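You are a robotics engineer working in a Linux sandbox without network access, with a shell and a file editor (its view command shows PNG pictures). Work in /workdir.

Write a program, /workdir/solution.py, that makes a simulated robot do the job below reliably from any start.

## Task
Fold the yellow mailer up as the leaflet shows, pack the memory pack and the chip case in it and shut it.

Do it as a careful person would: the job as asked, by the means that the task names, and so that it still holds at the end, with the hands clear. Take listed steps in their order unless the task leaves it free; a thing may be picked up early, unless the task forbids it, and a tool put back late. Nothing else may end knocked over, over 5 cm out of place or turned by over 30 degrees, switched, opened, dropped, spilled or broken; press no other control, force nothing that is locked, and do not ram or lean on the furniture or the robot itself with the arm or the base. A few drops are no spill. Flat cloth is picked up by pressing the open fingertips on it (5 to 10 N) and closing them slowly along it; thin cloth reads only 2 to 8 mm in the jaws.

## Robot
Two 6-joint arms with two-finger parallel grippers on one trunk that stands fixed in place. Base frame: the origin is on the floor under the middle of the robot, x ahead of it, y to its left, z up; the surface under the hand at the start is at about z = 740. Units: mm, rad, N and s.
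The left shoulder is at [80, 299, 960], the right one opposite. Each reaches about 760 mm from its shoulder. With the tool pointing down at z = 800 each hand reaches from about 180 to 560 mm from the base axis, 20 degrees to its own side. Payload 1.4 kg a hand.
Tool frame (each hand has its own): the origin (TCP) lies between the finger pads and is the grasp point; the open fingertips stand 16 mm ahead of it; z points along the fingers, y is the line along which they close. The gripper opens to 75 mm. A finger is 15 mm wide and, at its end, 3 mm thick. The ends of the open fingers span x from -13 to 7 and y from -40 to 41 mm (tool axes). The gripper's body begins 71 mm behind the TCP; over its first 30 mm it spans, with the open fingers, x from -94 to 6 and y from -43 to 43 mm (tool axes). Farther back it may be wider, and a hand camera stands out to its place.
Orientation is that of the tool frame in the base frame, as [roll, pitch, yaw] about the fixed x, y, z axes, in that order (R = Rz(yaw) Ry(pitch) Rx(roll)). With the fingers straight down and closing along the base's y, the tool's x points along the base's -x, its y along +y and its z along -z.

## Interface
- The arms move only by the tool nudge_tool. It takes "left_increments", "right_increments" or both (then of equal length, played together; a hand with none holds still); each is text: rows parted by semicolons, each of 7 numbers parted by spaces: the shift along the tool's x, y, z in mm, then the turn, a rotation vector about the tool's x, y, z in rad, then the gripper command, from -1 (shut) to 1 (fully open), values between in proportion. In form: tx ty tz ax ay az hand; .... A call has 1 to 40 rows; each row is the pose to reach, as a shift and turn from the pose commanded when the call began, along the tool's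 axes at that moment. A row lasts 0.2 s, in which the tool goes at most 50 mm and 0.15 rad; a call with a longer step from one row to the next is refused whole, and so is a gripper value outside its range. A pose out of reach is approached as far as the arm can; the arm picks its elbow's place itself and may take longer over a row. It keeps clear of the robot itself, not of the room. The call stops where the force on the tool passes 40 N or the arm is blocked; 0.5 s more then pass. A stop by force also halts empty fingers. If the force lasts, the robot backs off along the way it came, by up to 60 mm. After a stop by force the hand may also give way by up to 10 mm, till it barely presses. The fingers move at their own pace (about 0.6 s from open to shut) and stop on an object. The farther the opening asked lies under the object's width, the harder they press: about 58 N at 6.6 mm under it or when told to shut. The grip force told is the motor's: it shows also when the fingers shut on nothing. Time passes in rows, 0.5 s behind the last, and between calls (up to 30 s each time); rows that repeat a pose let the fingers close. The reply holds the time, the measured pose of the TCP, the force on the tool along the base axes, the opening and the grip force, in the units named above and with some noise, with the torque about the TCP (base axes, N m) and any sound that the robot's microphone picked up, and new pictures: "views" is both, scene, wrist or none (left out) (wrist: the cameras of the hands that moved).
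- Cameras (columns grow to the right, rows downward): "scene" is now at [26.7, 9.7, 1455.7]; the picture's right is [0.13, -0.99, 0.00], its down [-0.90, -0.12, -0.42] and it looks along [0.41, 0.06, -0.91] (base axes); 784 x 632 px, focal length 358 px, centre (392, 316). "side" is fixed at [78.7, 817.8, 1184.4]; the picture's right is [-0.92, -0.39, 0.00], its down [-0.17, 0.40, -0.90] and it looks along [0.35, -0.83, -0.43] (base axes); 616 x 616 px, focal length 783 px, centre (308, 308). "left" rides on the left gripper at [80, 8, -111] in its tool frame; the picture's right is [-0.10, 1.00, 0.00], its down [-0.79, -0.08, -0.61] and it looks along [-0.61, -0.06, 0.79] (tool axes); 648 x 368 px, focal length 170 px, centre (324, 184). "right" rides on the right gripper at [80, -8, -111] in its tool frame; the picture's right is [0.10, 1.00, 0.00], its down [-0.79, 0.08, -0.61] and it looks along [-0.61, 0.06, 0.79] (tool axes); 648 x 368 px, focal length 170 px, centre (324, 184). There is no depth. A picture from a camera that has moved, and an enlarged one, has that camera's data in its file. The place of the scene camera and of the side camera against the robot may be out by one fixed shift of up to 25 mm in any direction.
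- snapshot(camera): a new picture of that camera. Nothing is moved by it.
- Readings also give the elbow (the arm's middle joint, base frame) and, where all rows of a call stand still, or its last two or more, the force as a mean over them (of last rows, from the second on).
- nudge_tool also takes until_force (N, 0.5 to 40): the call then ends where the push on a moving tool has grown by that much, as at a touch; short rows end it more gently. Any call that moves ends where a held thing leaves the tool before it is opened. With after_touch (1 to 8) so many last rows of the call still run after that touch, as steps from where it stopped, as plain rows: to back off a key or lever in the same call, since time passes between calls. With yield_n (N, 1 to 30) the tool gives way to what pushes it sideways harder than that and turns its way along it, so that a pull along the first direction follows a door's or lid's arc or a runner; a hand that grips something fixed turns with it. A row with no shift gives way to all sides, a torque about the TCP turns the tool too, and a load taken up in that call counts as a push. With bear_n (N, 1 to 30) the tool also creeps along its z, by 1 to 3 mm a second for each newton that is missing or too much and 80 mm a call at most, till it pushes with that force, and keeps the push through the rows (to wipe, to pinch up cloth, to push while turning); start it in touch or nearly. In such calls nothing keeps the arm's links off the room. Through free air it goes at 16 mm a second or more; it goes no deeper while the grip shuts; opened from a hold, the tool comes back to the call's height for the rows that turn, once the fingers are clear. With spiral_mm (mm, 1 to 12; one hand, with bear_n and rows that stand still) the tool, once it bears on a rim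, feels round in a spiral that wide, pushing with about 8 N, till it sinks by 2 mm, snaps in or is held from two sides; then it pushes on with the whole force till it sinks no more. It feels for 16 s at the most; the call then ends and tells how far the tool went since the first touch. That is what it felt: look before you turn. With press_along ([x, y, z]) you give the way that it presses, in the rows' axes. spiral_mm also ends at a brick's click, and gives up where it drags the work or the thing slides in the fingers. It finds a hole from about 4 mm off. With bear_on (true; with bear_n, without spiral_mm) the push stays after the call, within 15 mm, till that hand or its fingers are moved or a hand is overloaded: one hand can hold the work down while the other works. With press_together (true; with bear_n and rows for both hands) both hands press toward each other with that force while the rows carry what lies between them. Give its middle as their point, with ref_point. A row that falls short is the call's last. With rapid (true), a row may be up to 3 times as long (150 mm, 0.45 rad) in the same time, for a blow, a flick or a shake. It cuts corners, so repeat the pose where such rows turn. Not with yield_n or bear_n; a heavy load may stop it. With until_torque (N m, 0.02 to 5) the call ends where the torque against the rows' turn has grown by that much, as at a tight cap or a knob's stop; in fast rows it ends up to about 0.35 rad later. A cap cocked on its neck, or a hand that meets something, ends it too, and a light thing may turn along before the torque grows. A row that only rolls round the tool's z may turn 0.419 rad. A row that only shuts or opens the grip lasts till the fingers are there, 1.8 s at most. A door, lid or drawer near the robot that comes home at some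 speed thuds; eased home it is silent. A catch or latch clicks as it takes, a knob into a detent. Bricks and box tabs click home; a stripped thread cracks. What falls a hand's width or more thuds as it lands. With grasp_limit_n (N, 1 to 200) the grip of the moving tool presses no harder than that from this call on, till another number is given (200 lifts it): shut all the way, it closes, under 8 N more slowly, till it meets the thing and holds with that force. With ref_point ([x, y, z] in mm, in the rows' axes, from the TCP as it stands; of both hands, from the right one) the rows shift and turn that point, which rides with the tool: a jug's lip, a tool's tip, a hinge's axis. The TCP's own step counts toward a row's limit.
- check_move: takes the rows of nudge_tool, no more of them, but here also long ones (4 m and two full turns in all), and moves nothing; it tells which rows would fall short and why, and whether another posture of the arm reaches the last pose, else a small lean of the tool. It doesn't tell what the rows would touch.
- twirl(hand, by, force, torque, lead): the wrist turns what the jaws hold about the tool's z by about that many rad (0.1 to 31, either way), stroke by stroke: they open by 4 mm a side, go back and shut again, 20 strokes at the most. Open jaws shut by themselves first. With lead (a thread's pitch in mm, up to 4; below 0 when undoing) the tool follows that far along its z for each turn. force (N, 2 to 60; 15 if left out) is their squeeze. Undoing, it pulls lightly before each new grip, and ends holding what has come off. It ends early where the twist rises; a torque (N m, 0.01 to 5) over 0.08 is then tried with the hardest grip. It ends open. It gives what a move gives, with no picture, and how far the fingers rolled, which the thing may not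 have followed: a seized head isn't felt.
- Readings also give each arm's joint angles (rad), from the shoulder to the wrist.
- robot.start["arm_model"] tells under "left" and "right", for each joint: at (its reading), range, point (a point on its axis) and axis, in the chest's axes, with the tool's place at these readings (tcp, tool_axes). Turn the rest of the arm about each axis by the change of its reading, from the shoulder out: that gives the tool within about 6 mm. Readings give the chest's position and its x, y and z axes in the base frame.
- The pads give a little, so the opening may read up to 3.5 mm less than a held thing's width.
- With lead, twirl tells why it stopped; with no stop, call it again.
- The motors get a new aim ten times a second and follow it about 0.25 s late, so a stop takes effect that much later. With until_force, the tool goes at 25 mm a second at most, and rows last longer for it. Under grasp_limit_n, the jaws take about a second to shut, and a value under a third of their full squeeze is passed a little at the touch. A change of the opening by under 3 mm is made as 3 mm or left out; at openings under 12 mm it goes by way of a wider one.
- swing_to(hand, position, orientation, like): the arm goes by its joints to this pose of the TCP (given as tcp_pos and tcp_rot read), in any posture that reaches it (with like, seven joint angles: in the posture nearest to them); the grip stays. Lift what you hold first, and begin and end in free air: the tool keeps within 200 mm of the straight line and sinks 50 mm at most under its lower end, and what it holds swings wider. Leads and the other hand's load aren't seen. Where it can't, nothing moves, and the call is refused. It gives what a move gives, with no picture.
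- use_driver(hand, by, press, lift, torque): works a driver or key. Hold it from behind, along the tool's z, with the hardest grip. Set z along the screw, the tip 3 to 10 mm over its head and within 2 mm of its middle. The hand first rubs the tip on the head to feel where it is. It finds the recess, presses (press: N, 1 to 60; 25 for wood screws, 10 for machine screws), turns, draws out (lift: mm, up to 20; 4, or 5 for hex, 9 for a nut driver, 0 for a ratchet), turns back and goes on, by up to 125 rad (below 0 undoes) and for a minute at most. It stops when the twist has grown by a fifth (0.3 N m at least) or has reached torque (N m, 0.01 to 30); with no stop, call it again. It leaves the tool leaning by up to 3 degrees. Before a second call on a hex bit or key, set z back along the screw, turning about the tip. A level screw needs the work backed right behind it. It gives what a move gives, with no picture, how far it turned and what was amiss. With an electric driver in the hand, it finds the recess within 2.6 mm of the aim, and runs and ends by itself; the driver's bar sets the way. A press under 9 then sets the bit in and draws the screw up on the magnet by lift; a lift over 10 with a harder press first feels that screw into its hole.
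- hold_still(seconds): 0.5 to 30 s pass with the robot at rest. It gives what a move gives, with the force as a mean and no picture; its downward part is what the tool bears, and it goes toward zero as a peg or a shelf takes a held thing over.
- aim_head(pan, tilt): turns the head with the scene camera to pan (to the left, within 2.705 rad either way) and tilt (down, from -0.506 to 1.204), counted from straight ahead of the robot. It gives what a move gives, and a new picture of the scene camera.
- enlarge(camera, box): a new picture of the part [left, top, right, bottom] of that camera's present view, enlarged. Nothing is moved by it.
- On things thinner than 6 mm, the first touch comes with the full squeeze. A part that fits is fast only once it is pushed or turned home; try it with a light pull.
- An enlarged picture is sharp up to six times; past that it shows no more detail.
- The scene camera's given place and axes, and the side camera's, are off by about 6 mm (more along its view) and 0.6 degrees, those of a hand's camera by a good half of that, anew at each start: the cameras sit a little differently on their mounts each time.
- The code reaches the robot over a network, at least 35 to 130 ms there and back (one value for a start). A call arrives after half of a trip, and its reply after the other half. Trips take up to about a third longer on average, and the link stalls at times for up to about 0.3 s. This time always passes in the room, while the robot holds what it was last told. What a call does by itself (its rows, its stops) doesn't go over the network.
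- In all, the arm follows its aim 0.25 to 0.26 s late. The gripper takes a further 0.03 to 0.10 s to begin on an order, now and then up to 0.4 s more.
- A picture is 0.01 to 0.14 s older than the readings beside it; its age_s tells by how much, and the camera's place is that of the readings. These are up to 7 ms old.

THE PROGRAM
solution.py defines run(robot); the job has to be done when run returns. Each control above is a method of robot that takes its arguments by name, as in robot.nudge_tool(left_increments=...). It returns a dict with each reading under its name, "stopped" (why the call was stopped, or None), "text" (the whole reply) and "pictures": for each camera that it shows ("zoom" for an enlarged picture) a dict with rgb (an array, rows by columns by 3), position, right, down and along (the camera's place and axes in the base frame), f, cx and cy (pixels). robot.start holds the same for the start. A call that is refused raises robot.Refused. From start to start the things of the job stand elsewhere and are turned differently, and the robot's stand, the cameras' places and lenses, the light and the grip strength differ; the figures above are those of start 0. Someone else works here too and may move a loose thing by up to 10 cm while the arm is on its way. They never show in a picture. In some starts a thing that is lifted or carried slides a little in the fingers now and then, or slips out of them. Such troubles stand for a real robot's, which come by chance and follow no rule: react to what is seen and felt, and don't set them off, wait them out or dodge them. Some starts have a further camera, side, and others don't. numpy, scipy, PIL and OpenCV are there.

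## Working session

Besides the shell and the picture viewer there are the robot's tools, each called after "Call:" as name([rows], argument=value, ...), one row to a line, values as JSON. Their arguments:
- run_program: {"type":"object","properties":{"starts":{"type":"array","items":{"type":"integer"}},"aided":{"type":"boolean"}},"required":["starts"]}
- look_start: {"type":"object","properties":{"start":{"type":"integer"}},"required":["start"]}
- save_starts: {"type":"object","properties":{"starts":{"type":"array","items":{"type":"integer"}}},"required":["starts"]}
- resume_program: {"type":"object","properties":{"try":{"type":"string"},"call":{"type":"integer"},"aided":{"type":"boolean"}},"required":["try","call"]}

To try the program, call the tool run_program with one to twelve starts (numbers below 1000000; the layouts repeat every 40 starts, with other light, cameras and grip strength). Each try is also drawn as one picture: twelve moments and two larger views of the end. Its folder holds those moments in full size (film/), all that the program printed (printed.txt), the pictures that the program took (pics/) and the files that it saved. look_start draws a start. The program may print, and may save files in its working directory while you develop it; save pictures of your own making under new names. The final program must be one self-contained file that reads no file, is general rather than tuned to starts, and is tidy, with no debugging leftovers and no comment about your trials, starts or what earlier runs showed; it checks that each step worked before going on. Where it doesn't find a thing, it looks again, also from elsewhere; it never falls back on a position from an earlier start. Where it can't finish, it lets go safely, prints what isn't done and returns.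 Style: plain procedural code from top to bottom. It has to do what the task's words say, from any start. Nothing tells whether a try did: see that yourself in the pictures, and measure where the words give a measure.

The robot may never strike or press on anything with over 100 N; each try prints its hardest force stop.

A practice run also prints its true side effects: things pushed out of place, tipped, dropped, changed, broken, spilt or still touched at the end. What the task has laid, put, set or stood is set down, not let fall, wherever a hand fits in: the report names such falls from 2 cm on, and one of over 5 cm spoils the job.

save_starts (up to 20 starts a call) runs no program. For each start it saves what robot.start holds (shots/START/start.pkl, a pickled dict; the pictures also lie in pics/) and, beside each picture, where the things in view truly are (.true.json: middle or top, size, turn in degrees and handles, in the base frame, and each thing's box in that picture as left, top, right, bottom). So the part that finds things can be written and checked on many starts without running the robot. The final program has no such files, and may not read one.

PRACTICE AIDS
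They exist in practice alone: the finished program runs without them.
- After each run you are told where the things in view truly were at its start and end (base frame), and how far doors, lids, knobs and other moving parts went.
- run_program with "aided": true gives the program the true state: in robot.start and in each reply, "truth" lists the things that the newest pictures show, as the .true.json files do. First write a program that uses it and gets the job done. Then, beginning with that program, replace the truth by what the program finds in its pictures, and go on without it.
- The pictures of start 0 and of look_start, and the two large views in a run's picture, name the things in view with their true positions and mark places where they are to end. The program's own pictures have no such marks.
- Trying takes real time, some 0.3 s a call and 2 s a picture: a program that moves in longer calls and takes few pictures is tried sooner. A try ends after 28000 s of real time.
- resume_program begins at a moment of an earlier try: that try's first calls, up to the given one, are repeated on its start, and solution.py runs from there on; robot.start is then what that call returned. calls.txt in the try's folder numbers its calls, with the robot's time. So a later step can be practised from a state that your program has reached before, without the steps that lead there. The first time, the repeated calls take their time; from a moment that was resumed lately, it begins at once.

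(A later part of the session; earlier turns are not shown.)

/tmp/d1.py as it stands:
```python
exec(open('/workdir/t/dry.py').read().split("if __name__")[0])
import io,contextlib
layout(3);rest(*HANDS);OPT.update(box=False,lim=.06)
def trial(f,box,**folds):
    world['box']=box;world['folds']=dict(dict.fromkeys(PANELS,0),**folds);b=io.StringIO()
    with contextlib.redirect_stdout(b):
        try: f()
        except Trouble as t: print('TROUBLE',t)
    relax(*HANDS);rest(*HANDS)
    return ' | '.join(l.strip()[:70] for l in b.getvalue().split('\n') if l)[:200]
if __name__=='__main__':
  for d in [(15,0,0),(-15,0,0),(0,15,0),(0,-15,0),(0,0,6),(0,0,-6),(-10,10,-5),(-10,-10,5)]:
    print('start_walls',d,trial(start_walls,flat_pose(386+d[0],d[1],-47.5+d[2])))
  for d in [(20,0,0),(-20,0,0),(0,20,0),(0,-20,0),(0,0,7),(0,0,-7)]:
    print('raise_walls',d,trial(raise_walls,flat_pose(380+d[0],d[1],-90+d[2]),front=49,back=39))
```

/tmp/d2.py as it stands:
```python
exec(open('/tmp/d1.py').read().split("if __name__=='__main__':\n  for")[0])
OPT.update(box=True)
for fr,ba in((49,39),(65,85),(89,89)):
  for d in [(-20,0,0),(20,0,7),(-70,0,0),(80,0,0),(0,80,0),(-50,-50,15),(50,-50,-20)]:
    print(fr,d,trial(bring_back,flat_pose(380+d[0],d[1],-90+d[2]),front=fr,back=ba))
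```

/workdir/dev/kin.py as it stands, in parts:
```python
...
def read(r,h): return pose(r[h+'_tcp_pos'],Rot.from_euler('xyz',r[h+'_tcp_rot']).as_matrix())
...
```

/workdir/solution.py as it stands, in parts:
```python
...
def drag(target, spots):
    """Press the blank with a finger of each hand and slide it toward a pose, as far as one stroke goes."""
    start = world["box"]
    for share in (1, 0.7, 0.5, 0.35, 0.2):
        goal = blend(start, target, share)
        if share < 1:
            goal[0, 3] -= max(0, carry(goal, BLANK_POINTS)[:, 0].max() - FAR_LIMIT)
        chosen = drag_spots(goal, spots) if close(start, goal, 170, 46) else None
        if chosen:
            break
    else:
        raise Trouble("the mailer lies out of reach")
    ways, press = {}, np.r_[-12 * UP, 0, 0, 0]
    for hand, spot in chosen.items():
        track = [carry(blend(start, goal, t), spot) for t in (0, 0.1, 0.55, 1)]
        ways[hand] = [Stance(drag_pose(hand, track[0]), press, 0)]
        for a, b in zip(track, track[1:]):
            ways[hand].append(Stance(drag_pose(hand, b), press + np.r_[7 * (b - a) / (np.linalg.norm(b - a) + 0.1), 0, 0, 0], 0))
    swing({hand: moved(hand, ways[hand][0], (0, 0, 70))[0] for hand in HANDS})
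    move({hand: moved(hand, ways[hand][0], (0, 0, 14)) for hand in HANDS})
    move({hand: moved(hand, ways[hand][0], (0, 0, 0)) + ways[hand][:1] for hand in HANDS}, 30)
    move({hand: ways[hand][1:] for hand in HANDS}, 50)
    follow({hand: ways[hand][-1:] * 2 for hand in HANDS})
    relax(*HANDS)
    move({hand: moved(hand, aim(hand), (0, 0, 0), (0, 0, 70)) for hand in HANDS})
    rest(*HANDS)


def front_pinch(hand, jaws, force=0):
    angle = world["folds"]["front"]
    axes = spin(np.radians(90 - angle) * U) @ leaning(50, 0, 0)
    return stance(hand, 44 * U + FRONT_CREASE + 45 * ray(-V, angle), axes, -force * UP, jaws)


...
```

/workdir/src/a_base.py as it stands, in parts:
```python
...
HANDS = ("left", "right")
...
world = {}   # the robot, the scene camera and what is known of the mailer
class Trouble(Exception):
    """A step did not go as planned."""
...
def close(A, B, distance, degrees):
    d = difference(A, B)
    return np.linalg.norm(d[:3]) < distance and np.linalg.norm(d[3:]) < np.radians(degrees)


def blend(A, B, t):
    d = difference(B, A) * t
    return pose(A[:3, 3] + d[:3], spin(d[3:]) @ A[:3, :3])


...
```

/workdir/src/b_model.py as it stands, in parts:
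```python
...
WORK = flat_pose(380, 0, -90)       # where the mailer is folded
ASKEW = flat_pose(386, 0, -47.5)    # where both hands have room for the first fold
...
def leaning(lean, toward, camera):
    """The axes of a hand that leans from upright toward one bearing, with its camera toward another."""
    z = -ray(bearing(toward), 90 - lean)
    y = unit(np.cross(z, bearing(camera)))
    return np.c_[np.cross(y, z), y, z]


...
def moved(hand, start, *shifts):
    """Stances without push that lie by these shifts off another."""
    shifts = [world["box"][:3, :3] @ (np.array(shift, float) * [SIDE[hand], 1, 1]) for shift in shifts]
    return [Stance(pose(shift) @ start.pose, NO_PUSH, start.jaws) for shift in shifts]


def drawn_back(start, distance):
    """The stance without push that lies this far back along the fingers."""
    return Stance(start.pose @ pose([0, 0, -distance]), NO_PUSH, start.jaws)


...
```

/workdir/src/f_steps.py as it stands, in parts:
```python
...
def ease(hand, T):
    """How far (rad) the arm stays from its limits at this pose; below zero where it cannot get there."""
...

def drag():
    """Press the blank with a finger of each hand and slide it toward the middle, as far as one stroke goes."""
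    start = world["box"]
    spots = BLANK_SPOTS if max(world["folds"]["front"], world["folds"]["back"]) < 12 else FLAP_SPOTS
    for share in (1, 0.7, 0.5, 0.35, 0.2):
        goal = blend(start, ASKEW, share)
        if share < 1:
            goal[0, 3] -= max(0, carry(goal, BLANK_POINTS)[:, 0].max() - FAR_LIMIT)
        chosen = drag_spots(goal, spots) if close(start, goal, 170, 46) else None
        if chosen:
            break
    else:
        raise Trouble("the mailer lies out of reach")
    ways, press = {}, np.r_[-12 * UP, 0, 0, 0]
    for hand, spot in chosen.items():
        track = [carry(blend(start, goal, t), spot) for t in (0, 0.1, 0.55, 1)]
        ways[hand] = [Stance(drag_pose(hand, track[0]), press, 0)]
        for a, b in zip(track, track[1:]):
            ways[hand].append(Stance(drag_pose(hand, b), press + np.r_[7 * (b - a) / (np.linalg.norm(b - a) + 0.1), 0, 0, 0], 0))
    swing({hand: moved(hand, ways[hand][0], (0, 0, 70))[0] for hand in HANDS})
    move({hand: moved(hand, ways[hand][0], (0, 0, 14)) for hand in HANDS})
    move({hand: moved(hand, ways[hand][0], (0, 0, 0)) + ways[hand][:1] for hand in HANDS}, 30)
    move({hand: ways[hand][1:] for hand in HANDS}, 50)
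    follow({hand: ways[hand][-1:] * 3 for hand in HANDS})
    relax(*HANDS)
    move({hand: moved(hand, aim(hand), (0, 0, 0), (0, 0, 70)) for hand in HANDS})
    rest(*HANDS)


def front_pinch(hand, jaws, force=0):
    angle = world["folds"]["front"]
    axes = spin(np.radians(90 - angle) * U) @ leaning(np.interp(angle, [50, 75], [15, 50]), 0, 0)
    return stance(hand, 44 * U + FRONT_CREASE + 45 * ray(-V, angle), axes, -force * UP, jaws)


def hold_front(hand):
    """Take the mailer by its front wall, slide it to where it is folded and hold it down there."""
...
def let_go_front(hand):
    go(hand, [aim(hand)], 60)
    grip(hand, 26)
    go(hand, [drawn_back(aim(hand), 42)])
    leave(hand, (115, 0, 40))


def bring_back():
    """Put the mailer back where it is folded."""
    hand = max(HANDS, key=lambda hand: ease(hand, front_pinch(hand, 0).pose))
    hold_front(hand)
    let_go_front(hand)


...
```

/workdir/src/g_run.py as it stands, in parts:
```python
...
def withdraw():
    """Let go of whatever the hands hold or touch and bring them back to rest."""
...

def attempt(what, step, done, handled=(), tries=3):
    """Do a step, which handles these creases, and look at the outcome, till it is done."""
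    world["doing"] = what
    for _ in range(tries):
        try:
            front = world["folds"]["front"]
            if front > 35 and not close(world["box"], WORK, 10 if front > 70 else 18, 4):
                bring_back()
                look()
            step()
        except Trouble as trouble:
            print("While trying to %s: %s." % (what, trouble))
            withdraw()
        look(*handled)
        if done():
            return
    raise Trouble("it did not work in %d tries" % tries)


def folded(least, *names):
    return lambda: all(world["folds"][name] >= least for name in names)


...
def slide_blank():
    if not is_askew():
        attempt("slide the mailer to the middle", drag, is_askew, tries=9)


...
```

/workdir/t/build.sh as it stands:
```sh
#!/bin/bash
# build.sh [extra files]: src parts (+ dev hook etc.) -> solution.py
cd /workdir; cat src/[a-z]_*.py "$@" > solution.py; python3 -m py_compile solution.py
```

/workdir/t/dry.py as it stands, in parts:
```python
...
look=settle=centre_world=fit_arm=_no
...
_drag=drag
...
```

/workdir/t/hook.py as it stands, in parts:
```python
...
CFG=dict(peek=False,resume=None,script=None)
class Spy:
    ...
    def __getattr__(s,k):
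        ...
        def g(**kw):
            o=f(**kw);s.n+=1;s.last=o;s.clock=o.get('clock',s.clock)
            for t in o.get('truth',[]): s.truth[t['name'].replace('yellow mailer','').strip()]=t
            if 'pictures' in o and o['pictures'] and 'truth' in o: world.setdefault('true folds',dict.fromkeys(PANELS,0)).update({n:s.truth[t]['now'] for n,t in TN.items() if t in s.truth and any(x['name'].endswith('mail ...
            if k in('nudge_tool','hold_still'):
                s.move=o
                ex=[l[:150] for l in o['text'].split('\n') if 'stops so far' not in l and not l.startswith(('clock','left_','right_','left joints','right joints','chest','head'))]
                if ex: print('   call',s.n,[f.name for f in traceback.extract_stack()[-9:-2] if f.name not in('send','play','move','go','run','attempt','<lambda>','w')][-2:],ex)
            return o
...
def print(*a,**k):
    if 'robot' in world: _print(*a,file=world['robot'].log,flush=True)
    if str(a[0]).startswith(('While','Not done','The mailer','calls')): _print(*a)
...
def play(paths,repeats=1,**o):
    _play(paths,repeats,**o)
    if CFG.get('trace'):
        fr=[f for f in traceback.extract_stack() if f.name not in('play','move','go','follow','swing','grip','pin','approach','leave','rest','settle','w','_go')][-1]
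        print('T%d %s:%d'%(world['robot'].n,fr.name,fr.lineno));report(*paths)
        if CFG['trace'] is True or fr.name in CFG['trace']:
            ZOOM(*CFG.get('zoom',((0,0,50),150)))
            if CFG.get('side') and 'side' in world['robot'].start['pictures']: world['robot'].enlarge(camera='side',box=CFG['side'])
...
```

```bash
cd /workdir; python3 - <<'E'
s=open('src/f_steps.py').read()
s=s.replace('''def drag():
    """Press the blank with a finger of each hand and slide it toward the middle, as far as one stroke goes."""''','''def drag(target):
    """Press the blank with a finger of each hand and slide it toward a pose, as far as one stroke goes."""''')
s=s.replace("goal = blend(start, ASKEW, share)","goal = blend(start, target, share)")
s=s.replace('''leaning(np.interp(angle, [50, 75], [15, 50]), 0, 0)
''','''leaning(50, 0, 0)
''')
s=s.replace('''    hand = max(HANDS, key=lambda hand: ease(hand, front_pinch(hand, 0).pose))
    hold_front(hand)
    let_go_front(hand)
''','''    def room(hand):
        pinch = front_pinch(hand, 0)
        return min(ease(hand, step.pose) for step in moved(hand, drawn_back(pinch, 42), (0, 0, 0), (115, 0, 40)))

    if world["folds"]["front"] < 70:
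        drag(WORK)
    else:
        hand = max(HANDS, key=room)
        hold_front(hand)
        let_go_front(hand)
''')
open('src/f_steps.py','w').write(s)
s=open('src/g_run.py').read()
s=s.replace('middle", drag, is_askew','middle", lambda: drag(ASKEW), is_askew')
open('src/g_run.py','w').write(s)
s=open('t/dry.py').read()
s=s.replace("def drag():","def drag(target):").replace("_drag()","_drag(target)")
open('t/dry.py','w').write(s)
E
sed -i "s/^OPT.update(box=True)/OPT.update(box=True,all=True);world['near limit']=300/; s/((49,39),(65,85),(89,89))/((49,39),(65,85))/" /tmp/d2.py; python3 /tmp/d2.py;  sed -i "s/,all=True//; s/((49,39),(65,85))/((89,89),)/" /tmp/d2.py; python3 /tmp/d2.py
```

```text
  wall <module>:3 swing/rest l+r -595
49 (-20, 0, 0) near drag:64  l+r {'left outer': 0, 'left top': 0, 'left inner': 1, 't | near drag:65  l+r {'left outer': 0, 'left top': 0, 'left inner': 1, 't | near drag:66  l+r {'left outer': 0, 'left top': 0, 'le
49 (20, 0, 7) near drag:64  l+r {'left outer': 0, 'left top': 0, 'left inner': 1, 't | near drag:65  l+r {'left outer': 0, 'left top': 0, 'left inner': 0, 't | near drag:66  l+r {'left outer': 0, 'left top': 0, 'le
49 (-70, 0, 0) near drag:64  l+r {'left outer': 0, 'left top': 0, 'left inner': 0, 't | near drag:65  l+r {'left outer': 0, 'left top': 0, 'left inner': 0, 't | near drag:66  l+r {'left wing': -9, 'table': 2} | near
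49 (80, 0, 0) near drag:64  l+r {'left top': 0, 'right inner': 0, 'left outer': 0, ' | near drag:65  l+r {'left outer': 0, 'left top': 0, 'left inner': 1, 't | near drag:66  l+r {'table': 2} | near drag:66  l+r {'t
49 (0, 80, 0) near drag:64  l+r {'left outer': 0, 'left top': 0, 'left inner': 2, 't | near drag:65  l+r {'left outer': 0, 'left top': 0, 'table': 2, 'right  | near drag:66  l+r {'floor': 0, 'table': 2} | near drag
49 (-50, -50, 15) TROUBLE the mailer lies out of reach
49 (50, -50, -20) near drag:64  l+r {'left outer': 0, 'left top': -1, 'left inner': 2, ' | near drag:65  l+r {'left outer': 0, 'left top': -1, 'left inner': 0, ' | near drag:66  l+r {'table': 2, 'right outer': 0, 'righ
65 (-20, 0, 0) near drag:62 swing l+r {'right wing': 10, 'lid': 4, 'tuck': 5, 'left w | near drag:63  l+r {'lid': 0, 'left wing': -12, 'right wing': -13} | near drag:64  l+r {'lid': 0, 'left wing': -13, 'right wing'
65 (20, 0, 7) near drag:62 swing l+r {'left wing': -5, 'right wing': 7} | near drag:63  l+r {'left wing': -12, 'right wing': -8} | near drag:64  l+r {'left wing': -12, 'right wing': -7, 'left outer': 0 | near drag:
65 (-70, 0, 0) near drag:62 swing l+r {'right wing': -6, 'left wing': -8, 'lid': 0, ' | near drag:63  l+r {'lid': -5, 'tuck': -18, 'left wing': -12, 'right wi | near drag:64  l+r {'lid': -5, 'tuck': -19, 'left wing'
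65 (80, 0, 0) near drag:62 swing l+r {'left wing': 8} | near drag:63  l+r {'left wing': -8} | near drag:64  l+r {'left wing': -9, 'left top': 0, 'right inner': 0, ' | near drag:65  l+r {'left wing': -6, 'left outer
65 (0, 80, 0) near drag:62 swing l+r {'left wing': -6} | near drag:63  l+r {'left wing': -10} | near drag:64  l+r {'left wing': -9, 'left outer': 0, 'left top': 0, 'l | near drag:65  l+r {'left back ear': -6, 'left
65 (-50, -50, 15) TROUBLE the mailer lies out of reach
65 (50, -50, -20) near drag:62 swing l+r {'right wing': -7} | near drag:63  l+r {'right wing': -9} | near drag:64  l+r {'right wing': -8, 'left outer': 0, 'left top': -1,  | near drag:65  l+r {'left outer': 0, 'left to
  wall <module>:3 swing/rest l+r -595
89 (-20, 0, 0) 
89 (20, 0, 7) 
89 (-70, 0, 0) 
89 (80, 0, 0) 
89 (0, 80, 0) 
89 (-50, -50, 15) 
89 (50, -50, -20) 
```

```bash
cd /workdir; python3 - <<'E'
s=open('src/f_steps.py').read()
s=s.replace('''    if world["folds"]["front"] < 70:
        drag(WORK)''','''    if world["folds"]["back"] < 60:
        drag(WORK)''')
open('src/f_steps.py','w').write(s)
s=open('src/g_run.py').read()
a=s.index('def attempt(');b=s.index('def folded(')
s=s[:a]+'''def carefully(step, *handled):
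    """Do a step, which handles these creases, and look at the outcome."""
    try:
        step()
    except Trouble as trouble:
        print("While trying to %s: %s." % (world["doing"], trouble))
        withdraw()
    look(*handled)


def is_astray():
    folds = world["folds"]
    return folds["front"] > 35 and folds["lid"] < 20 and not close(world["box"], WORK, 10 if folds["back"] > 60 else 18, 4)


def attempt(what, step, done, handled=(), tries=3):
    """Repeat a step till it is seen to be done."""
    world["doing"] = what
    for _ in range(tries):
        if is_astray():
            carefully(bring_back)
        carefully(step, *handled)
        if done():
            return
    raise Trouble("it did not work in %d tries" % tries)


'''+s[b:]
open('src/g_run.py','w').write(s)
s=open('t/hook.py').read()
s=s.replace("'attempt','<lambda>'","'attempt','carefully','<lambda>'")
s=s.replace("""    if CFG.get('trace'):
        fr=[f for f in traceback.extract_stack() if f.name not in('play','move','go','follow','swing','grip','pin','approach','leave','rest','settle','w','_go')][-1]
""","""    if CFG.get('trace'):
        fr=[f for f in traceback.extract_stack() if f.name not in('play','move','go','follow','swing','grip','pin','approach','leave','rest','settle','w','_go')][-1]
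        if CFG['trace'] is not True and fr.name not in CFG['trace'] and not CFG['resume']: return
""")
open('t/hook.py','w').write(s)
E
python3 t/dry.py "OPT.update(wall=-470,lim=.1);layout(12);get_ready();fold_tray();fill_and_shut()" | tail; cat > /tmp/c.py <<'E'
CFG.update(trace=['shut_lid'],split=['shut_lid'],zoom=((0,10,100),130),only=['lid','tuck','back','wing'])
E
t/build.sh t/hook.py /tmp/c.py
```

```text
  ! get_ready:73 swing/rest l+r clr 211 base 119 j3 1.56 lim 0.08 j4
  parked memory pack [405. 370.]
  drag -> [386.   0.] -48 [(-50, 135), (185, 0)] xmax 620
  ! roll_wall:337  l clr 41 base 35 j3 2.24 lim 0.82 j3
  ! roll_wall:337  r clr 41 base 35 j3 2.24 lim 0.82 j3
```

Call:
run_program(starts=[18,35,26,23,24,27,28,31,32,33], aided=true)

```text
start 18: the program ran to its end; ended at 975 s after 470 calls; force stops 0; side effects: none; picture: runs/103_start18/film.png
truly, at the start (base frame, mm): yellow mailer middle [376.0, 72.0, 741.0], turned -61.0 degrees; memory pack middle [333.0, 352.0, 748.0], turned -134.0 degrees; yellow mailer inside top [379.0, 74.0, 743.0], turned -61.0 degrees; chip case middle [390.0, -273.0, 748.0], turned 21.0 degrees; yellow mailer left inner wall middle [285.0, 233.0, 741.0], turned to -0.0 degrees (shut 90.0, open 0.0); yellow mailer left wall top middle [301.0, 206.0, 741.0], turned to -0.0 degrees (shut 90.0, open 0.0); yellow mailer front wall middle [306.0, 32.0, 741.0], turned to 0.0 degrees (shut 90.0, open 0.0); yellow mailer left back ear middle [391.0, 207.0, 741.0], turned to 0.0 degrees (shut 90.0, open 0.0); yellow mailer left outer wall middle [317.0, 177.0, 741.0], turned to -0.0 degrees (shut 90.0, open 0.0); yellow mailer right front ear middle [361.0, -63.0, 741.0], turned to -0.0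 degrees (shut 90.0, open 0.0); yellow mailer left lid wing middle [466.0, 239.0, 741.0], turned to 0.0 degrees (shut 90.0, open 0.0); yellow mailer left front ear middle [253.0, 129.0, 741.0], turned to -0.0 degrees (shut 90.0, open 0.0); yellow mailer right outer wall middle [435.0, -33.0, 741.0], turned to -0.0 degrees (shut 90.0, open 0.0); yellow mailer right wall top middle [451.0, -62.0, 741.0], turned to -0.0 degrees (shut 90.0, open 0.0); yellow mailer back wall middle [447.0, 112.0, 741.0], turned to -0.0 degrees (shut 90.0, open 0.0); yellow mailer right inner wall middle [467.0, -89.0, 741.0], turned to -0.0 degrees (shut 90.0, open 0.0)
truly, at the end (base frame, mm): yellow mailer middle [356.0, -23.0, 741.0], turned -86.0 degrees; memory pack middle [368.0, -25.0, 751.0], turned 92.0 degrees; yellow mailer inside top [360.0, -23.0, 743.0], turned -86.0 degrees; chip case middle [363.0, -21.0, 767.0], turned 3.0 degrees; yellow mailer right lid wing middle [365.0, -103.0, 827.0], turned to 86.9 degrees (shut 90.0, open 0.0); yellow mailer right wall top middle [362.0, -110.0, 800.0], turned to 91.5 degrees (shut 90.0, open 0.0); yellow mailer right front ear middle [333.0, -112.0, 770.0], turned to 89.4 degrees (shut 90.0, open 0.0); yellow mailer right outer wall middle [362.0, -114.0, 771.0], turned to 89.5 degrees (shut 90.0, open 0.0); yellow mailer right inner wall middle [362.0, -107.0, 772.0], turned to 87.8 degrees (shut 90.0, open 0.0); yellow mailer right back ear middle [391.0, -108.0, 769.0], turned to 89.4 degrees (shut 90.0, open 0.0); yellow mailer left lid wing middle [354.0, 58.0, 827.0], turned to 86.9 degrees (shut 90.0, open 0.0); yellow mailer left wall top middle [350.0, 65.0, 800.0], turned to 93.5 degrees (shut 90.0, open 0.0); yellow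 mailer tuck flap middle [324.0, -25.0, 864.0], turned to 85.5 degrees (shut 90.0, open 0.0); yellow mailer left front ear middle [321.0, 63.0, 770.0], turned to 89.4 degrees (shut 90.0, open 0.0); yellow mailer left outer wall middle [350.0, 68.0, 771.0], turned to 89.5 degrees (shut 90.0, open 0.0); yellow mailer left inner wall middle [350.0, 61.0, 771.0], turned to 85.8 degrees (shut 90.0, open 0.0)
truly, parts that move: yellow mailer left inner wall turns from 90 (shut) to 0 (open) degrees: -0 at the start, -0 to 107.5 on the way, 85.8 at the end; yellow mailer left wall top turns from 90 (shut) to 0 (open) degrees: -0 at the start, -0 to 94.6 on the way, 93.5 at the end; yellow mailer front wall turns from 90 (shut) to 0 (open) degrees: 0 at the start, -4.6 to 146 on the way, 89.5 at the end; yellow mailer left back ear turns from 90 (shut) to 0 (open) degrees: 0 at the start, -34.2 to 162.5 on the way, 89.5 at the end; yellow mailer left outer wall turns from 90 (shut) to 0 (open) degrees: -0 at the start, -0.1 to 90.5 on the way, 89.5 at the end; yellow mailer right front ear turns from 90 (shut) to 0 (open) degrees: -0 at the start, -20.8 to 157.1 on the way, 89.4 at the end; yellow mailer left lid wing turns from 90 (shut) to 0 (open) degrees: 0 at the start, 0 to 150 on the way, 86.9 at the end; yellow mailer left front ear turns from 90 (shut) to 0 (open) degrees: -0 at the start, -20.8 to 159.1 on the way, 89.4 at the end
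Not done: could not shut the lid, nor what comes after it: it did not work in 1 tries.
calls 470 clock 974.7 clicks 2

start 35: the program ran to its end; ended at 149 s after 108 calls; force stops 0; side effects: none; picture: runs/103_start35/film.png
truly, at the start (base frame, mm): yellow mailer middle [319.0, 119.0, 741.0], turned 2.0 degrees; memory pack middle [313.0, 421.0, 748.0], turned -164.0 degrees; yellow mailer inside top [319.0, 123.0, 743.0], turned 2.0 degrees; chip case middle [383.0, -229.0, 748.0], turned 6.0 degrees; yellow mailer left front ear middle [212.0, 37.0, 741.0], turned to -0.0 degrees (shut 90.0, open 0.0); yellow mailer front wall middle [322.0, 39.0, 741.0], turned to 0.0 degrees (shut 90.0, open 0.0); yellow mailer lid middle [315.0, 280.0, 741.0], turned to -0.0 degrees (shut 90.0, open 0.0); yellow mailer back wall middle [317.0, 200.0, 741.0], turned to -0.0 degrees (shut 90.0, open 0.0); yellow mailer tuck flap middle [313.0, 355.0, 741.0], turned to -0.0 degrees (shut 90.0, open 0.0); yellow mailer right lid wing middle [416.0, 283.0, 741.0], turned to 0.0 degrees (shut 90.0, open 0.0); yellow mailer left outer wall middle [199.0, 116.0, 741.0], turned to -0.0 degrees (shut 90.0, open 0.0); yellow mailer left lid wing middle [214.0, 277.0, 741.0], turned to 0.0 degrees (shut 90.0, open 0.0); yellow mailer left wall top middle [166.0, 115.0, 741.0], turned to -0.0 degrees (shut 90.0, open 0.0); yellow mailer right back ear middle [427.0, 202.0, 741.0], turned to 0.0 degrees (shut 90.0, open 0.0); yellow mailer left back ear middle [207.0, 196.0, 741.0], turned to 0.0 degrees (shut 90.0, open 0.0); yellow mailer left inner wall middle [134.0, 114.0, 741.0], turned to -0.0 degrees (shut 90.0, open 0.0)
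truly, at the end (base frame, mm): yellow mailer middle [319.0, 122.0, 742.0], turned 2.0 degrees; memory pack middle [406.0, 413.0, 748.0], turned -180.0 degrees; yellow mailer inside top [319.0, 126.0, 743.0], turned 2.0 degrees; chip case middle [383.0, -229.0, 748.0], turned 6.0 degrees; yellow mailer tuck flap middle [311.0, 358.0, 742.0], turned to -0.3 degrees (shut 90.0, open 0.0); yellow mailer left lid wing middle [213.0, 280.0, 742.0], turned to -0.0 degrees (shut 90.0, open 0.0); yellow mailer lid middle [314.0, 283.0, 742.0], turned to 0.1 degrees (shut 90.0, open 0.0); yellow mailer left back ear middle [207.0, 198.0, 742.0], turned to 0.0 degrees (shut 90.0, open 0.0); yellow mailer back wall middle [317.0, 204.0, 742.0], turned to 0.0 degrees (shut 90.0, open 0.0); yellow mailer right lid wing middle [415.0, 286.0, 742.0], turned to 0.0 degrees (shut 90.0, open 0.0); yellow mailer right back ear middle [426.0, 206.0, 742.0], turned to 0.0 degrees (shut 90.0, open 0.0); yellow mailer left outer wall middle [199.0, 118.0, 742.0], turned to 0.0 degrees (shut 90.0, open 0.0); yellow mailer left wall top middle [166.0, 117.0, 742.0], turned to -0.0 degrees (shut 90.0, open 0.0); yellow mailer left inner wall middle [134.0, 116.0, 742.0], turned to -0.0 degrees (shut 90.0, open 0.0); yellow mailer right outer wall middle [440.0, 127.0, 742.0], turned to 0.0 degrees (shut 90.0, open 0.0); yellow mailer left front ear middle [212.0, 39.0, 742.0], turned to 0.0 degrees (shut 90.0, open 0.0)
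truly, parts that move: yellow mailer left front ear turns from 90 (shut) to 0 (open) degrees: -0 at the start, -0 to -0 on the way, 0 at the end; yellow mailer front wall turns from 90 (shut) to 0 (open) degrees: 0 at the start, 0 to 0 on the way, 0 at the end; yellow mailer lid turns from 90 (shut) to 0 (open) degrees: -0 at the start, -0 to 0.1 on the way, 0.1 at the end; yellow mailer back wall turns from 90 (shut) to 0 (open) degrees: -0 at the start, -0 to -0 on the way, 0 at the end; yellow mailer tuck flap turns from 90 (shut) to 0 (open) degrees: -0 at the start, -0.3 to -0 on the way, -0.3 at the end; yellow mailer right lid wing turns from 90 (shut) to 0 (open) degrees: 0 at the start, 0 to 0 on the way, 0 at the end; yellow mailer left outer wall turns from 90 (shut) to 0 (open) degrees: -0 at the start, -0 to -0 on the way, 0 at the end; yellow mailer left lid wing turns from 90 (shut) to 0 (open) degrees: 0 at the start, 0 to 0 on the way, -0 at the end
Not done: could not put the memory pack aside, nor what comes after it: it did not work in 3 tries.
calls 108 clock 148.8 clicks 0

start 26: the program ran to its end; ended at 993 s after 427 calls; force stops 1, the hardest at 40 N; side effects: none; picture: runs/103_start26/film.png
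truly, at the start (base frame, mm): yellow mailer middle [327.0, 150.0, 741.0], turned -109.0 degrees; memory pack middle [334.0, 447.0, 748.0], turned 77.0 degrees; yellow mailer inside top [331.0, 149.0, 743.0], turned -109.0 degrees; chip case middle [373.0, -185.0, 748.0], turned -8.0 degrees; yellow mailer right inner wall middle [266.0, -25.0, 741.0], turned to -0.0 degrees (shut 90.0, open 0.0); yellow mailer right wall top middle [277.0, 5.0, 741.0], turned to -0.0 degrees (shut 90.0, open 0.0); yellow mailer right outer wall middle [288.0, 36.0, 741.0], turned to -0.0 degrees (shut 90.0, open 0.0); yellow mailer right back ear middle [366.0, 20.0, 741.0], turned to 0.0 degrees (shut 90.0, open 0.0); yellow mailer right front ear middle [216.0, 73.0, 741.0], turned to -0.0 degrees (shut 90.0, open 0.0); yellow mailer right lid wing middle [446.0, 2.0, 741.0], turned to 0.0 degrees (shut 90.0, open 0.0); yellow mailer back wall middle [404.0, 123.0, 741.0], turned to -0.0 degrees (shut 90.0, open 0.0); yellow mailer front wall middle [251.0, 177.0, 741.0], turned to 0.0 degrees (shut 90.0, open 0.0); yellow mailer lid middle [479.0, 97.0, 741.0], turned to -0.0 degrees (shut 90.0, open 0.0); yellow mailer tuck flap middle [550.0, 72.0, 741.0], turned to -0.0 degrees (shut 90.0, open 0.0); yellow mailer left back ear middle [439.0, 228.0, 741.0], turned to 0.0 degrees (shut 90.0, open 0.0); yellow mailer left outer wall middle [367.0, 264.0, 741.0], turned to -0.0 degrees (shut 90.0, open 0.0)
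truly, at the end (base frame, mm): yellow mailer middle [387.0, 0.0, 741.0], turned -89.0 degrees; memory pack middle [334.0, 447.0, 748.0], turned 77.0 degrees; yellow mailer inside top [391.0, 0.0, 743.0], turned -89.0 degrees; chip case middle [414.0, -374.0, 748.0], turned 0.0 degrees; yellow mailer right inner wall middle [391.0, -184.0, 757.0], turned to 1.0 degrees (shut 90.0, open 0.0); yellow mailer left wall top middle [384.0, 127.0, 792.0], turned to 40.0 degrees (shut 90.0, open 0.0); yellow mailer right wall top middle [390.0, -153.0, 748.0], turned to 10.5 degrees (shut 90.0, open 0.0); yellow mailer left inner wall middle [384.0, 99.0, 803.0], turned to 71.2 degrees (shut 90.0, open 0.0); yellow mailer left front ear middle [351.0, 88.0, 773.0], turned to 86.0 degrees (shut 90.0, open 0.0); yellow mailer left outer wall middle [384.0, 109.0, 765.0], turned to 52.2 degrees (shut 90.0, open 0.0); yellow mailer right front ear middle [355.0, -87.0, 773.0], turned to 94.1 degrees (shut 90.0, open 0.0); yellow mailer right outer wall middle [390.0, -120.0, 744.0], turned to 5.4 degrees (shut 90.0, open 0.0); yellow mailer left lid wing middle [452.0, 102.0, 849.0], turned to 0.3 degrees (shut 90.0, open 0.0); yellow mailer right lid wing middle [457.0, -99.0, 849.0], turned to -1.2 degrees (shut 90.0, open 0.0); yellow mailer left back ear middle [418.0, 89.0, 773.0], turned to 88.6 degrees (shut 90.0, open 0.0); yellow mailer right back ear middle [422.0, -86.0, 773.0], turned to 91.0 degrees (shut 90.0, open 0.0)
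truly, parts that move: yellow mailer right inner wall turns from 90 (shut) to 0 (open) degrees: -0 at the start, -1.4 to 12.5 on the way, 1 at the end; yellow mailer right wall top turns from 90 (shut) to 0 (open) degrees: -0 at the start, -0.9 to 27.1 on the way, 10.5 at the end; yellow mailer right outer wall turns from 90 (shut) to 0 (open) degrees: -0 at the start, -2.3 to 20.5 on the way, 5.4 at the end; yellow mailer right back ear turns from 90 (shut) to 0 (open) degrees: 0 at the start, -38.8 to 160.3 on the way, 91 at the end; yellow mailer right front ear turns from 90 (shut) to 0 (open) degrees: -0 at the start, -22.4 to 164.9 on the way, 94.1 at the end; yellow mailer right lid wing turns from 90 (shut) to 0 (open) degrees: 0 at the start, -1.5 to 0.4 on the way, -1.2 at the end; yellow mailer back wall turns from 90 (shut) to 0 (open) degrees: -0 at the start, -0.1 to 150.1 on the way, 81.3 at the end; yellow mailer front wall turns from 90 (shut) to 0 (open) degrees: 0 at the start, -4 to 146.6 on the way, 80.4 at the end
While trying to slide the mailer to the middle: the arms were stopped (stopped in row 6 (left hand): the force on the tool passed its limit at 40 N (the readings are from after the stop); the commanded pose is now the measured one).
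Not done: could not roll the left side wall, nor what comes after it: it did not work in 3 tries.
calls 427 clock 992.8 clicks 0

start 23: the program ran to its end; ended at 1021 s after 474 calls; force stops 0; side effects: none; picture: runs/103_start23/film.png
truly, at the start (base frame, mm): yellow mailer middle [489.0, 24.0, 741.0], turned -88.0 degrees; memory pack middle [475.0, 361.0, 748.0], turned -170.0 degrees; yellow mailer inside top [493.0, 24.0, 743.0], turned -88.0 degrees; chip case middle [508.0, -269.0, 748.0], turned -2.0 degrees; yellow mailer right front ear middle [414.0, -89.0, 741.0], turned to -0.0 degrees (shut 90.0, open 0.0); yellow mailer front wall middle [408.0, 21.0, 741.0], turned to 0.0 degrees (shut 90.0, open 0.0); yellow mailer left front ear middle [405.0, 131.0, 741.0], turned to -0.0 degrees (shut 90.0, open 0.0); yellow mailer right outer wall middle [494.0, -96.0, 741.0], turned to -0.0 degrees (shut 90.0, open 0.0); yellow mailer right wall top middle [495.0, -129.0, 741.0], turned to -0.0 degrees (shut 90.0, open 0.0); yellow mailer right inner wall middle [497.0, -161.0, 741.0], turned to -0.0 degrees (shut 90.0, open 0.0); yellow mailer left outer wall middle [484.0, 144.0, 741.0], turned to -0.0 degrees (shut 90.0, open 0.0); yellow mailer left wall top middle [483.0, 177.0, 741.0], turned to -0.0 degrees (shut 90.0, open 0.0); yellow mailer left inner wall middle [482.0, 209.0, 741.0], turned to -0.0 degrees (shut 90.0, open 0.0); yellow mailer right back ear middle [573.0, -83.0, 741.0], turned to 0.0 degrees (shut 90.0, open 0.0); yellow mailer back wall middle [570.0, 27.0, 741.0], turned to -0.0 degrees (shut 90.0, open 0.0); yellow mailer left back ear middle [564.0, 137.0, 741.0], turned to 0.0 degrees (shut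 90.0, open 0.0)
truly, at the end (base frame, mm): yellow mailer middle [387.0, 0.0, 741.0], turned -91.0 degrees; memory pack middle [395.0, 2.0, 751.0], turned 89.0 degrees; yellow mailer inside top [391.0, 0.0, 743.0], turned -91.0 degrees; chip case middle [399.0, -1.0, 767.0], turned -1.0 degrees; yellow mailer left wall top middle [389.0, 88.0, 800.0], turned to 91.7 degrees (shut 90.0, open 0.0); yellow mailer left front ear middle [359.0, 88.0, 770.0], turned to 89.4 degrees (shut 90.0, open 0.0); yellow mailer right wall top middle [386.0, -87.0, 800.0], turned to 94.0 degrees (shut 90.0, open 0.0); yellow mailer left outer wall middle [389.0, 91.0, 771.0], turned to 89.5 degrees (shut 90.0, open 0.0); yellow mailer right front ear middle [357.0, -87.0, 770.0], turned to 89.4 degrees (shut 90.0, open 0.0); yellow mailer left lid wing middle [389.0, 80.0, 779.0], turned to 88.9 degrees (shut 90.0, open 0.0); yellow mailer left inner wall middle [389.0, 84.0, 772.0], turned to 87.6 degrees (shut 90.0, open 0.0); yellow mailer right outer wall middle [386.0, -91.0, 771.0], turned to 89.5 degrees (shut 90.0, open 0.0); yellow mailer right lid wing middle [386.0, -80.0, 779.0], turned to 89.2 degrees (shut 90.0, open 0.0); yellow mailer right inner wall middle [386.0, -84.0, 771.0], turned to 85.3 degrees (shut 90.0, open 0.0); yellow mailer left back ear middle [417.0, 87.0, 769.0], turned to 89.5 degrees (shut 90.0, open 0.0); yellow mailer right back ear middle [415.0, -88.0, 769.0], turned to 89.5 degrees (shut 90.0, open 0.0)
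truly, parts that move: yellow mailer right front ear turns from 90 (shut) to 0 (open) degrees: -0 at the start, -18.4 to 155.7 on the way, 89.4 at the end; yellow mailer front wall turns from 90 (shut) to 0 (open) degrees: 0 at the start, -4.4 to 145 on the way, 89.1 at the end; yellow mailer left front ear turns from 90 (shut) to 0 (open) degrees: -0 at the start, -18.4 to 156.7 on the way, 89.4 at the end; yellow mailer right outer wall turns from 90 (shut) to 0 (open) degrees: -0 at the start, -0.1 to 90.4 on the way, 89.5 at the end; yellow mailer right wall top turns from 90 (shut) to 0 (open) degrees: -0 at the start, -0.4 to 94.8 on the way, 94 at the end; yellow mailer right inner wall turns from 90 (shut) to 0 (open) degrees: -0 at the start, -0 to 108.8 on the way, 85.3 at the end; yellow mailer left outer wall turns from 90 (shut) to 0 (open) degrees: -0 at the start, -0.1 to 90.5 on the way, 89.5 at the end; yellow mailer left wall top turns from 90 (shut) to 0 (open) degrees: -0 at the start, -0 to 92.7 on the way, 91.7 at the end
The mailer is folded, packed and shut.
calls 474 clock 1020.8 clicks 2

start 24: the program ran to its end; ended at 912 s after 435 calls; force stops 0; side effects: none; picture: runs/103_start24/film.png
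truly, at the start (base frame, mm): yellow mailer middle [408.0, -35.0, 741.0], turned -71.0 degrees; memory pack middle [465.0, 350.0, 748.0], turned 112.0 degrees; yellow mailer inside top [412.0, -34.0, 743.0], turned -71.0 degrees; chip case middle [400.0, -305.0, 748.0], turned -8.0 degrees; yellow mailer left inner wall middle [347.0, 140.0, 741.0], turned to -0.0 degrees (shut 90.0, open 0.0); yellow mailer front wall middle [332.0, -62.0, 741.0], turned to 0.0 degrees (shut 90.0, open 0.0); yellow mailer left wall top middle [357.0, 110.0, 741.0], turned to -0.0 degrees (shut 90.0, open 0.0); yellow mailer right front ear middle [370.0, -165.0, 741.0], turned to -0.0 degrees (shut 90.0, open 0.0); yellow mailer left outer wall middle [368.0, 79.0, 741.0], turned to -0.0 degrees (shut 90.0, open 0.0); yellow mailer left front ear middle [297.0, 42.0, 741.0], turned to -0.0 degrees (shut 90.0, open 0.0); yellow mailer right outer wall middle [448.0, -149.0, 741.0], turned to -0.0 degrees (shut 90.0, open 0.0); yellow mailer left back ear middle [447.0, 95.0, 741.0], turned to 0.0 degrees (shut 90.0, open 0.0); yellow mailer right wall top middle [459.0, -180.0, 741.0], turned to -0.0 degrees (shut 90.0, open 0.0); yellow mailer right inner wall middle [470.0, -210.0, 741.0], turned to -0.0 degrees (shut 90.0, open 0.0); yellow mailer back wall middle [485.0, -8.0, 741.0], turned to -0.0 degrees (shut 90.0, open 0.0); yellow mailer right back ear middle [520.0, -112.0, 741.0], turned to 0.0 degrees (shut 90.0, open 0.0)
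truly, at the end (base frame, mm): yellow mailer middle [390.0, 3.0, 741.0], turned -93.0 degrees; memory pack middle [399.0, 3.0, 751.0], turned 86.0 degrees; yellow mailer inside top [394.0, 3.0, 743.0], turned -93.0 degrees; chip case middle [394.0, 5.0, 767.0], turned -4.0 degrees; yellow mailer left wall top middle [395.0, 91.0, 800.0], turned to 92.1 degrees (shut 90.0, open 0.0); yellow mailer left front ear middle [366.0, 92.0, 770.0], turned to 89.4 degrees (shut 90.0, open 0.0); yellow mailer right wall top middle [385.0, -84.0, 800.0], turned to 92.0 degrees (shut 90.0, open 0.0); yellow mailer right front ear middle [355.0, -83.0, 770.0], turned to 89.4 degrees (shut 90.0, open 0.0); yellow mailer left outer wall middle [395.0, 94.0, 771.0], turned to 89.5 degrees (shut 90.0, open 0.0); yellow mailer right outer wall middle [385.0, -88.0, 771.0], turned to 89.5 degrees (shut 90.0, open 0.0); yellow mailer left lid wing middle [395.0, 83.0, 779.0], turned to 88.9 degrees (shut 90.0, open 0.0); yellow mailer left inner wall middle [395.0, 87.0, 772.0], turned to 87.2 degrees (shut 90.0, open 0.0); yellow mailer right inner wall middle [385.0, -81.0, 772.0], turned to 87.3 degrees (shut 90.0, open 0.0); yellow mailer right lid wing middle [385.0, -77.0, 779.0], turned to 88.9 degrees (shut 90.0, open 0.0); yellow mailer right back ear middle [413.0, -86.0, 769.0], turned to 89.5 degrees (shut 90.0, open 0.0); yellow mailer left back ear middle [423.0, 89.0, 769.0], turned to 89.5 degrees (shut 90.0, open 0.0)
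truly, parts that move: yellow mailer left inner wall turns from 90 (shut) to 0 (open) degrees: -0 at the start, -0 to 107.7 on the way, 87.2 at the end; yellow mailer front wall turns from 90 (shut) to 0 (open) degrees: 0 at the start, -3.3 to 146.3 on the way, 89.1 at the end; yellow mailer left wall top turns from 90 (shut) to 0 (open) degrees: -0 at the start, -0 to 92.9 on the way, 92.1 at the end; yellow mailer right front ear turns from 90 (shut) to 0 (open) degrees: -0 at the start, -21.7 to 154.8 on the way, 89.4 at the end; yellow mailer left outer wall turns from 90 (shut) to 0 (open) degrees: -0 at the start, -0.1 to 90.5 on the way, 89.5 at the end; yellow mailer left front ear turns from 90 (shut) to 0 (open) degrees: -0 at the start, -21.7 to 160.5 on the way, 89.4 at the end; yellow mailer right outer wall turns from 90 (shut) to 0 (open) degrees: -0 at the start, -0.1 to 90.4 on the way, 89.5 at the end; yellow mailer left back ear turns from 90 (shut) to 0 (open) degrees: 0 at the start, -36 to 163.1 on the way, 89.5 at the end
The mailer is folded, packed and shut.
calls 435 clock 911.9 clicks 2

start 27: the program ran to its end; ended at 1030 s after 483 calls; force stops 0; side effects: none; picture: runs/103_start27/film.png
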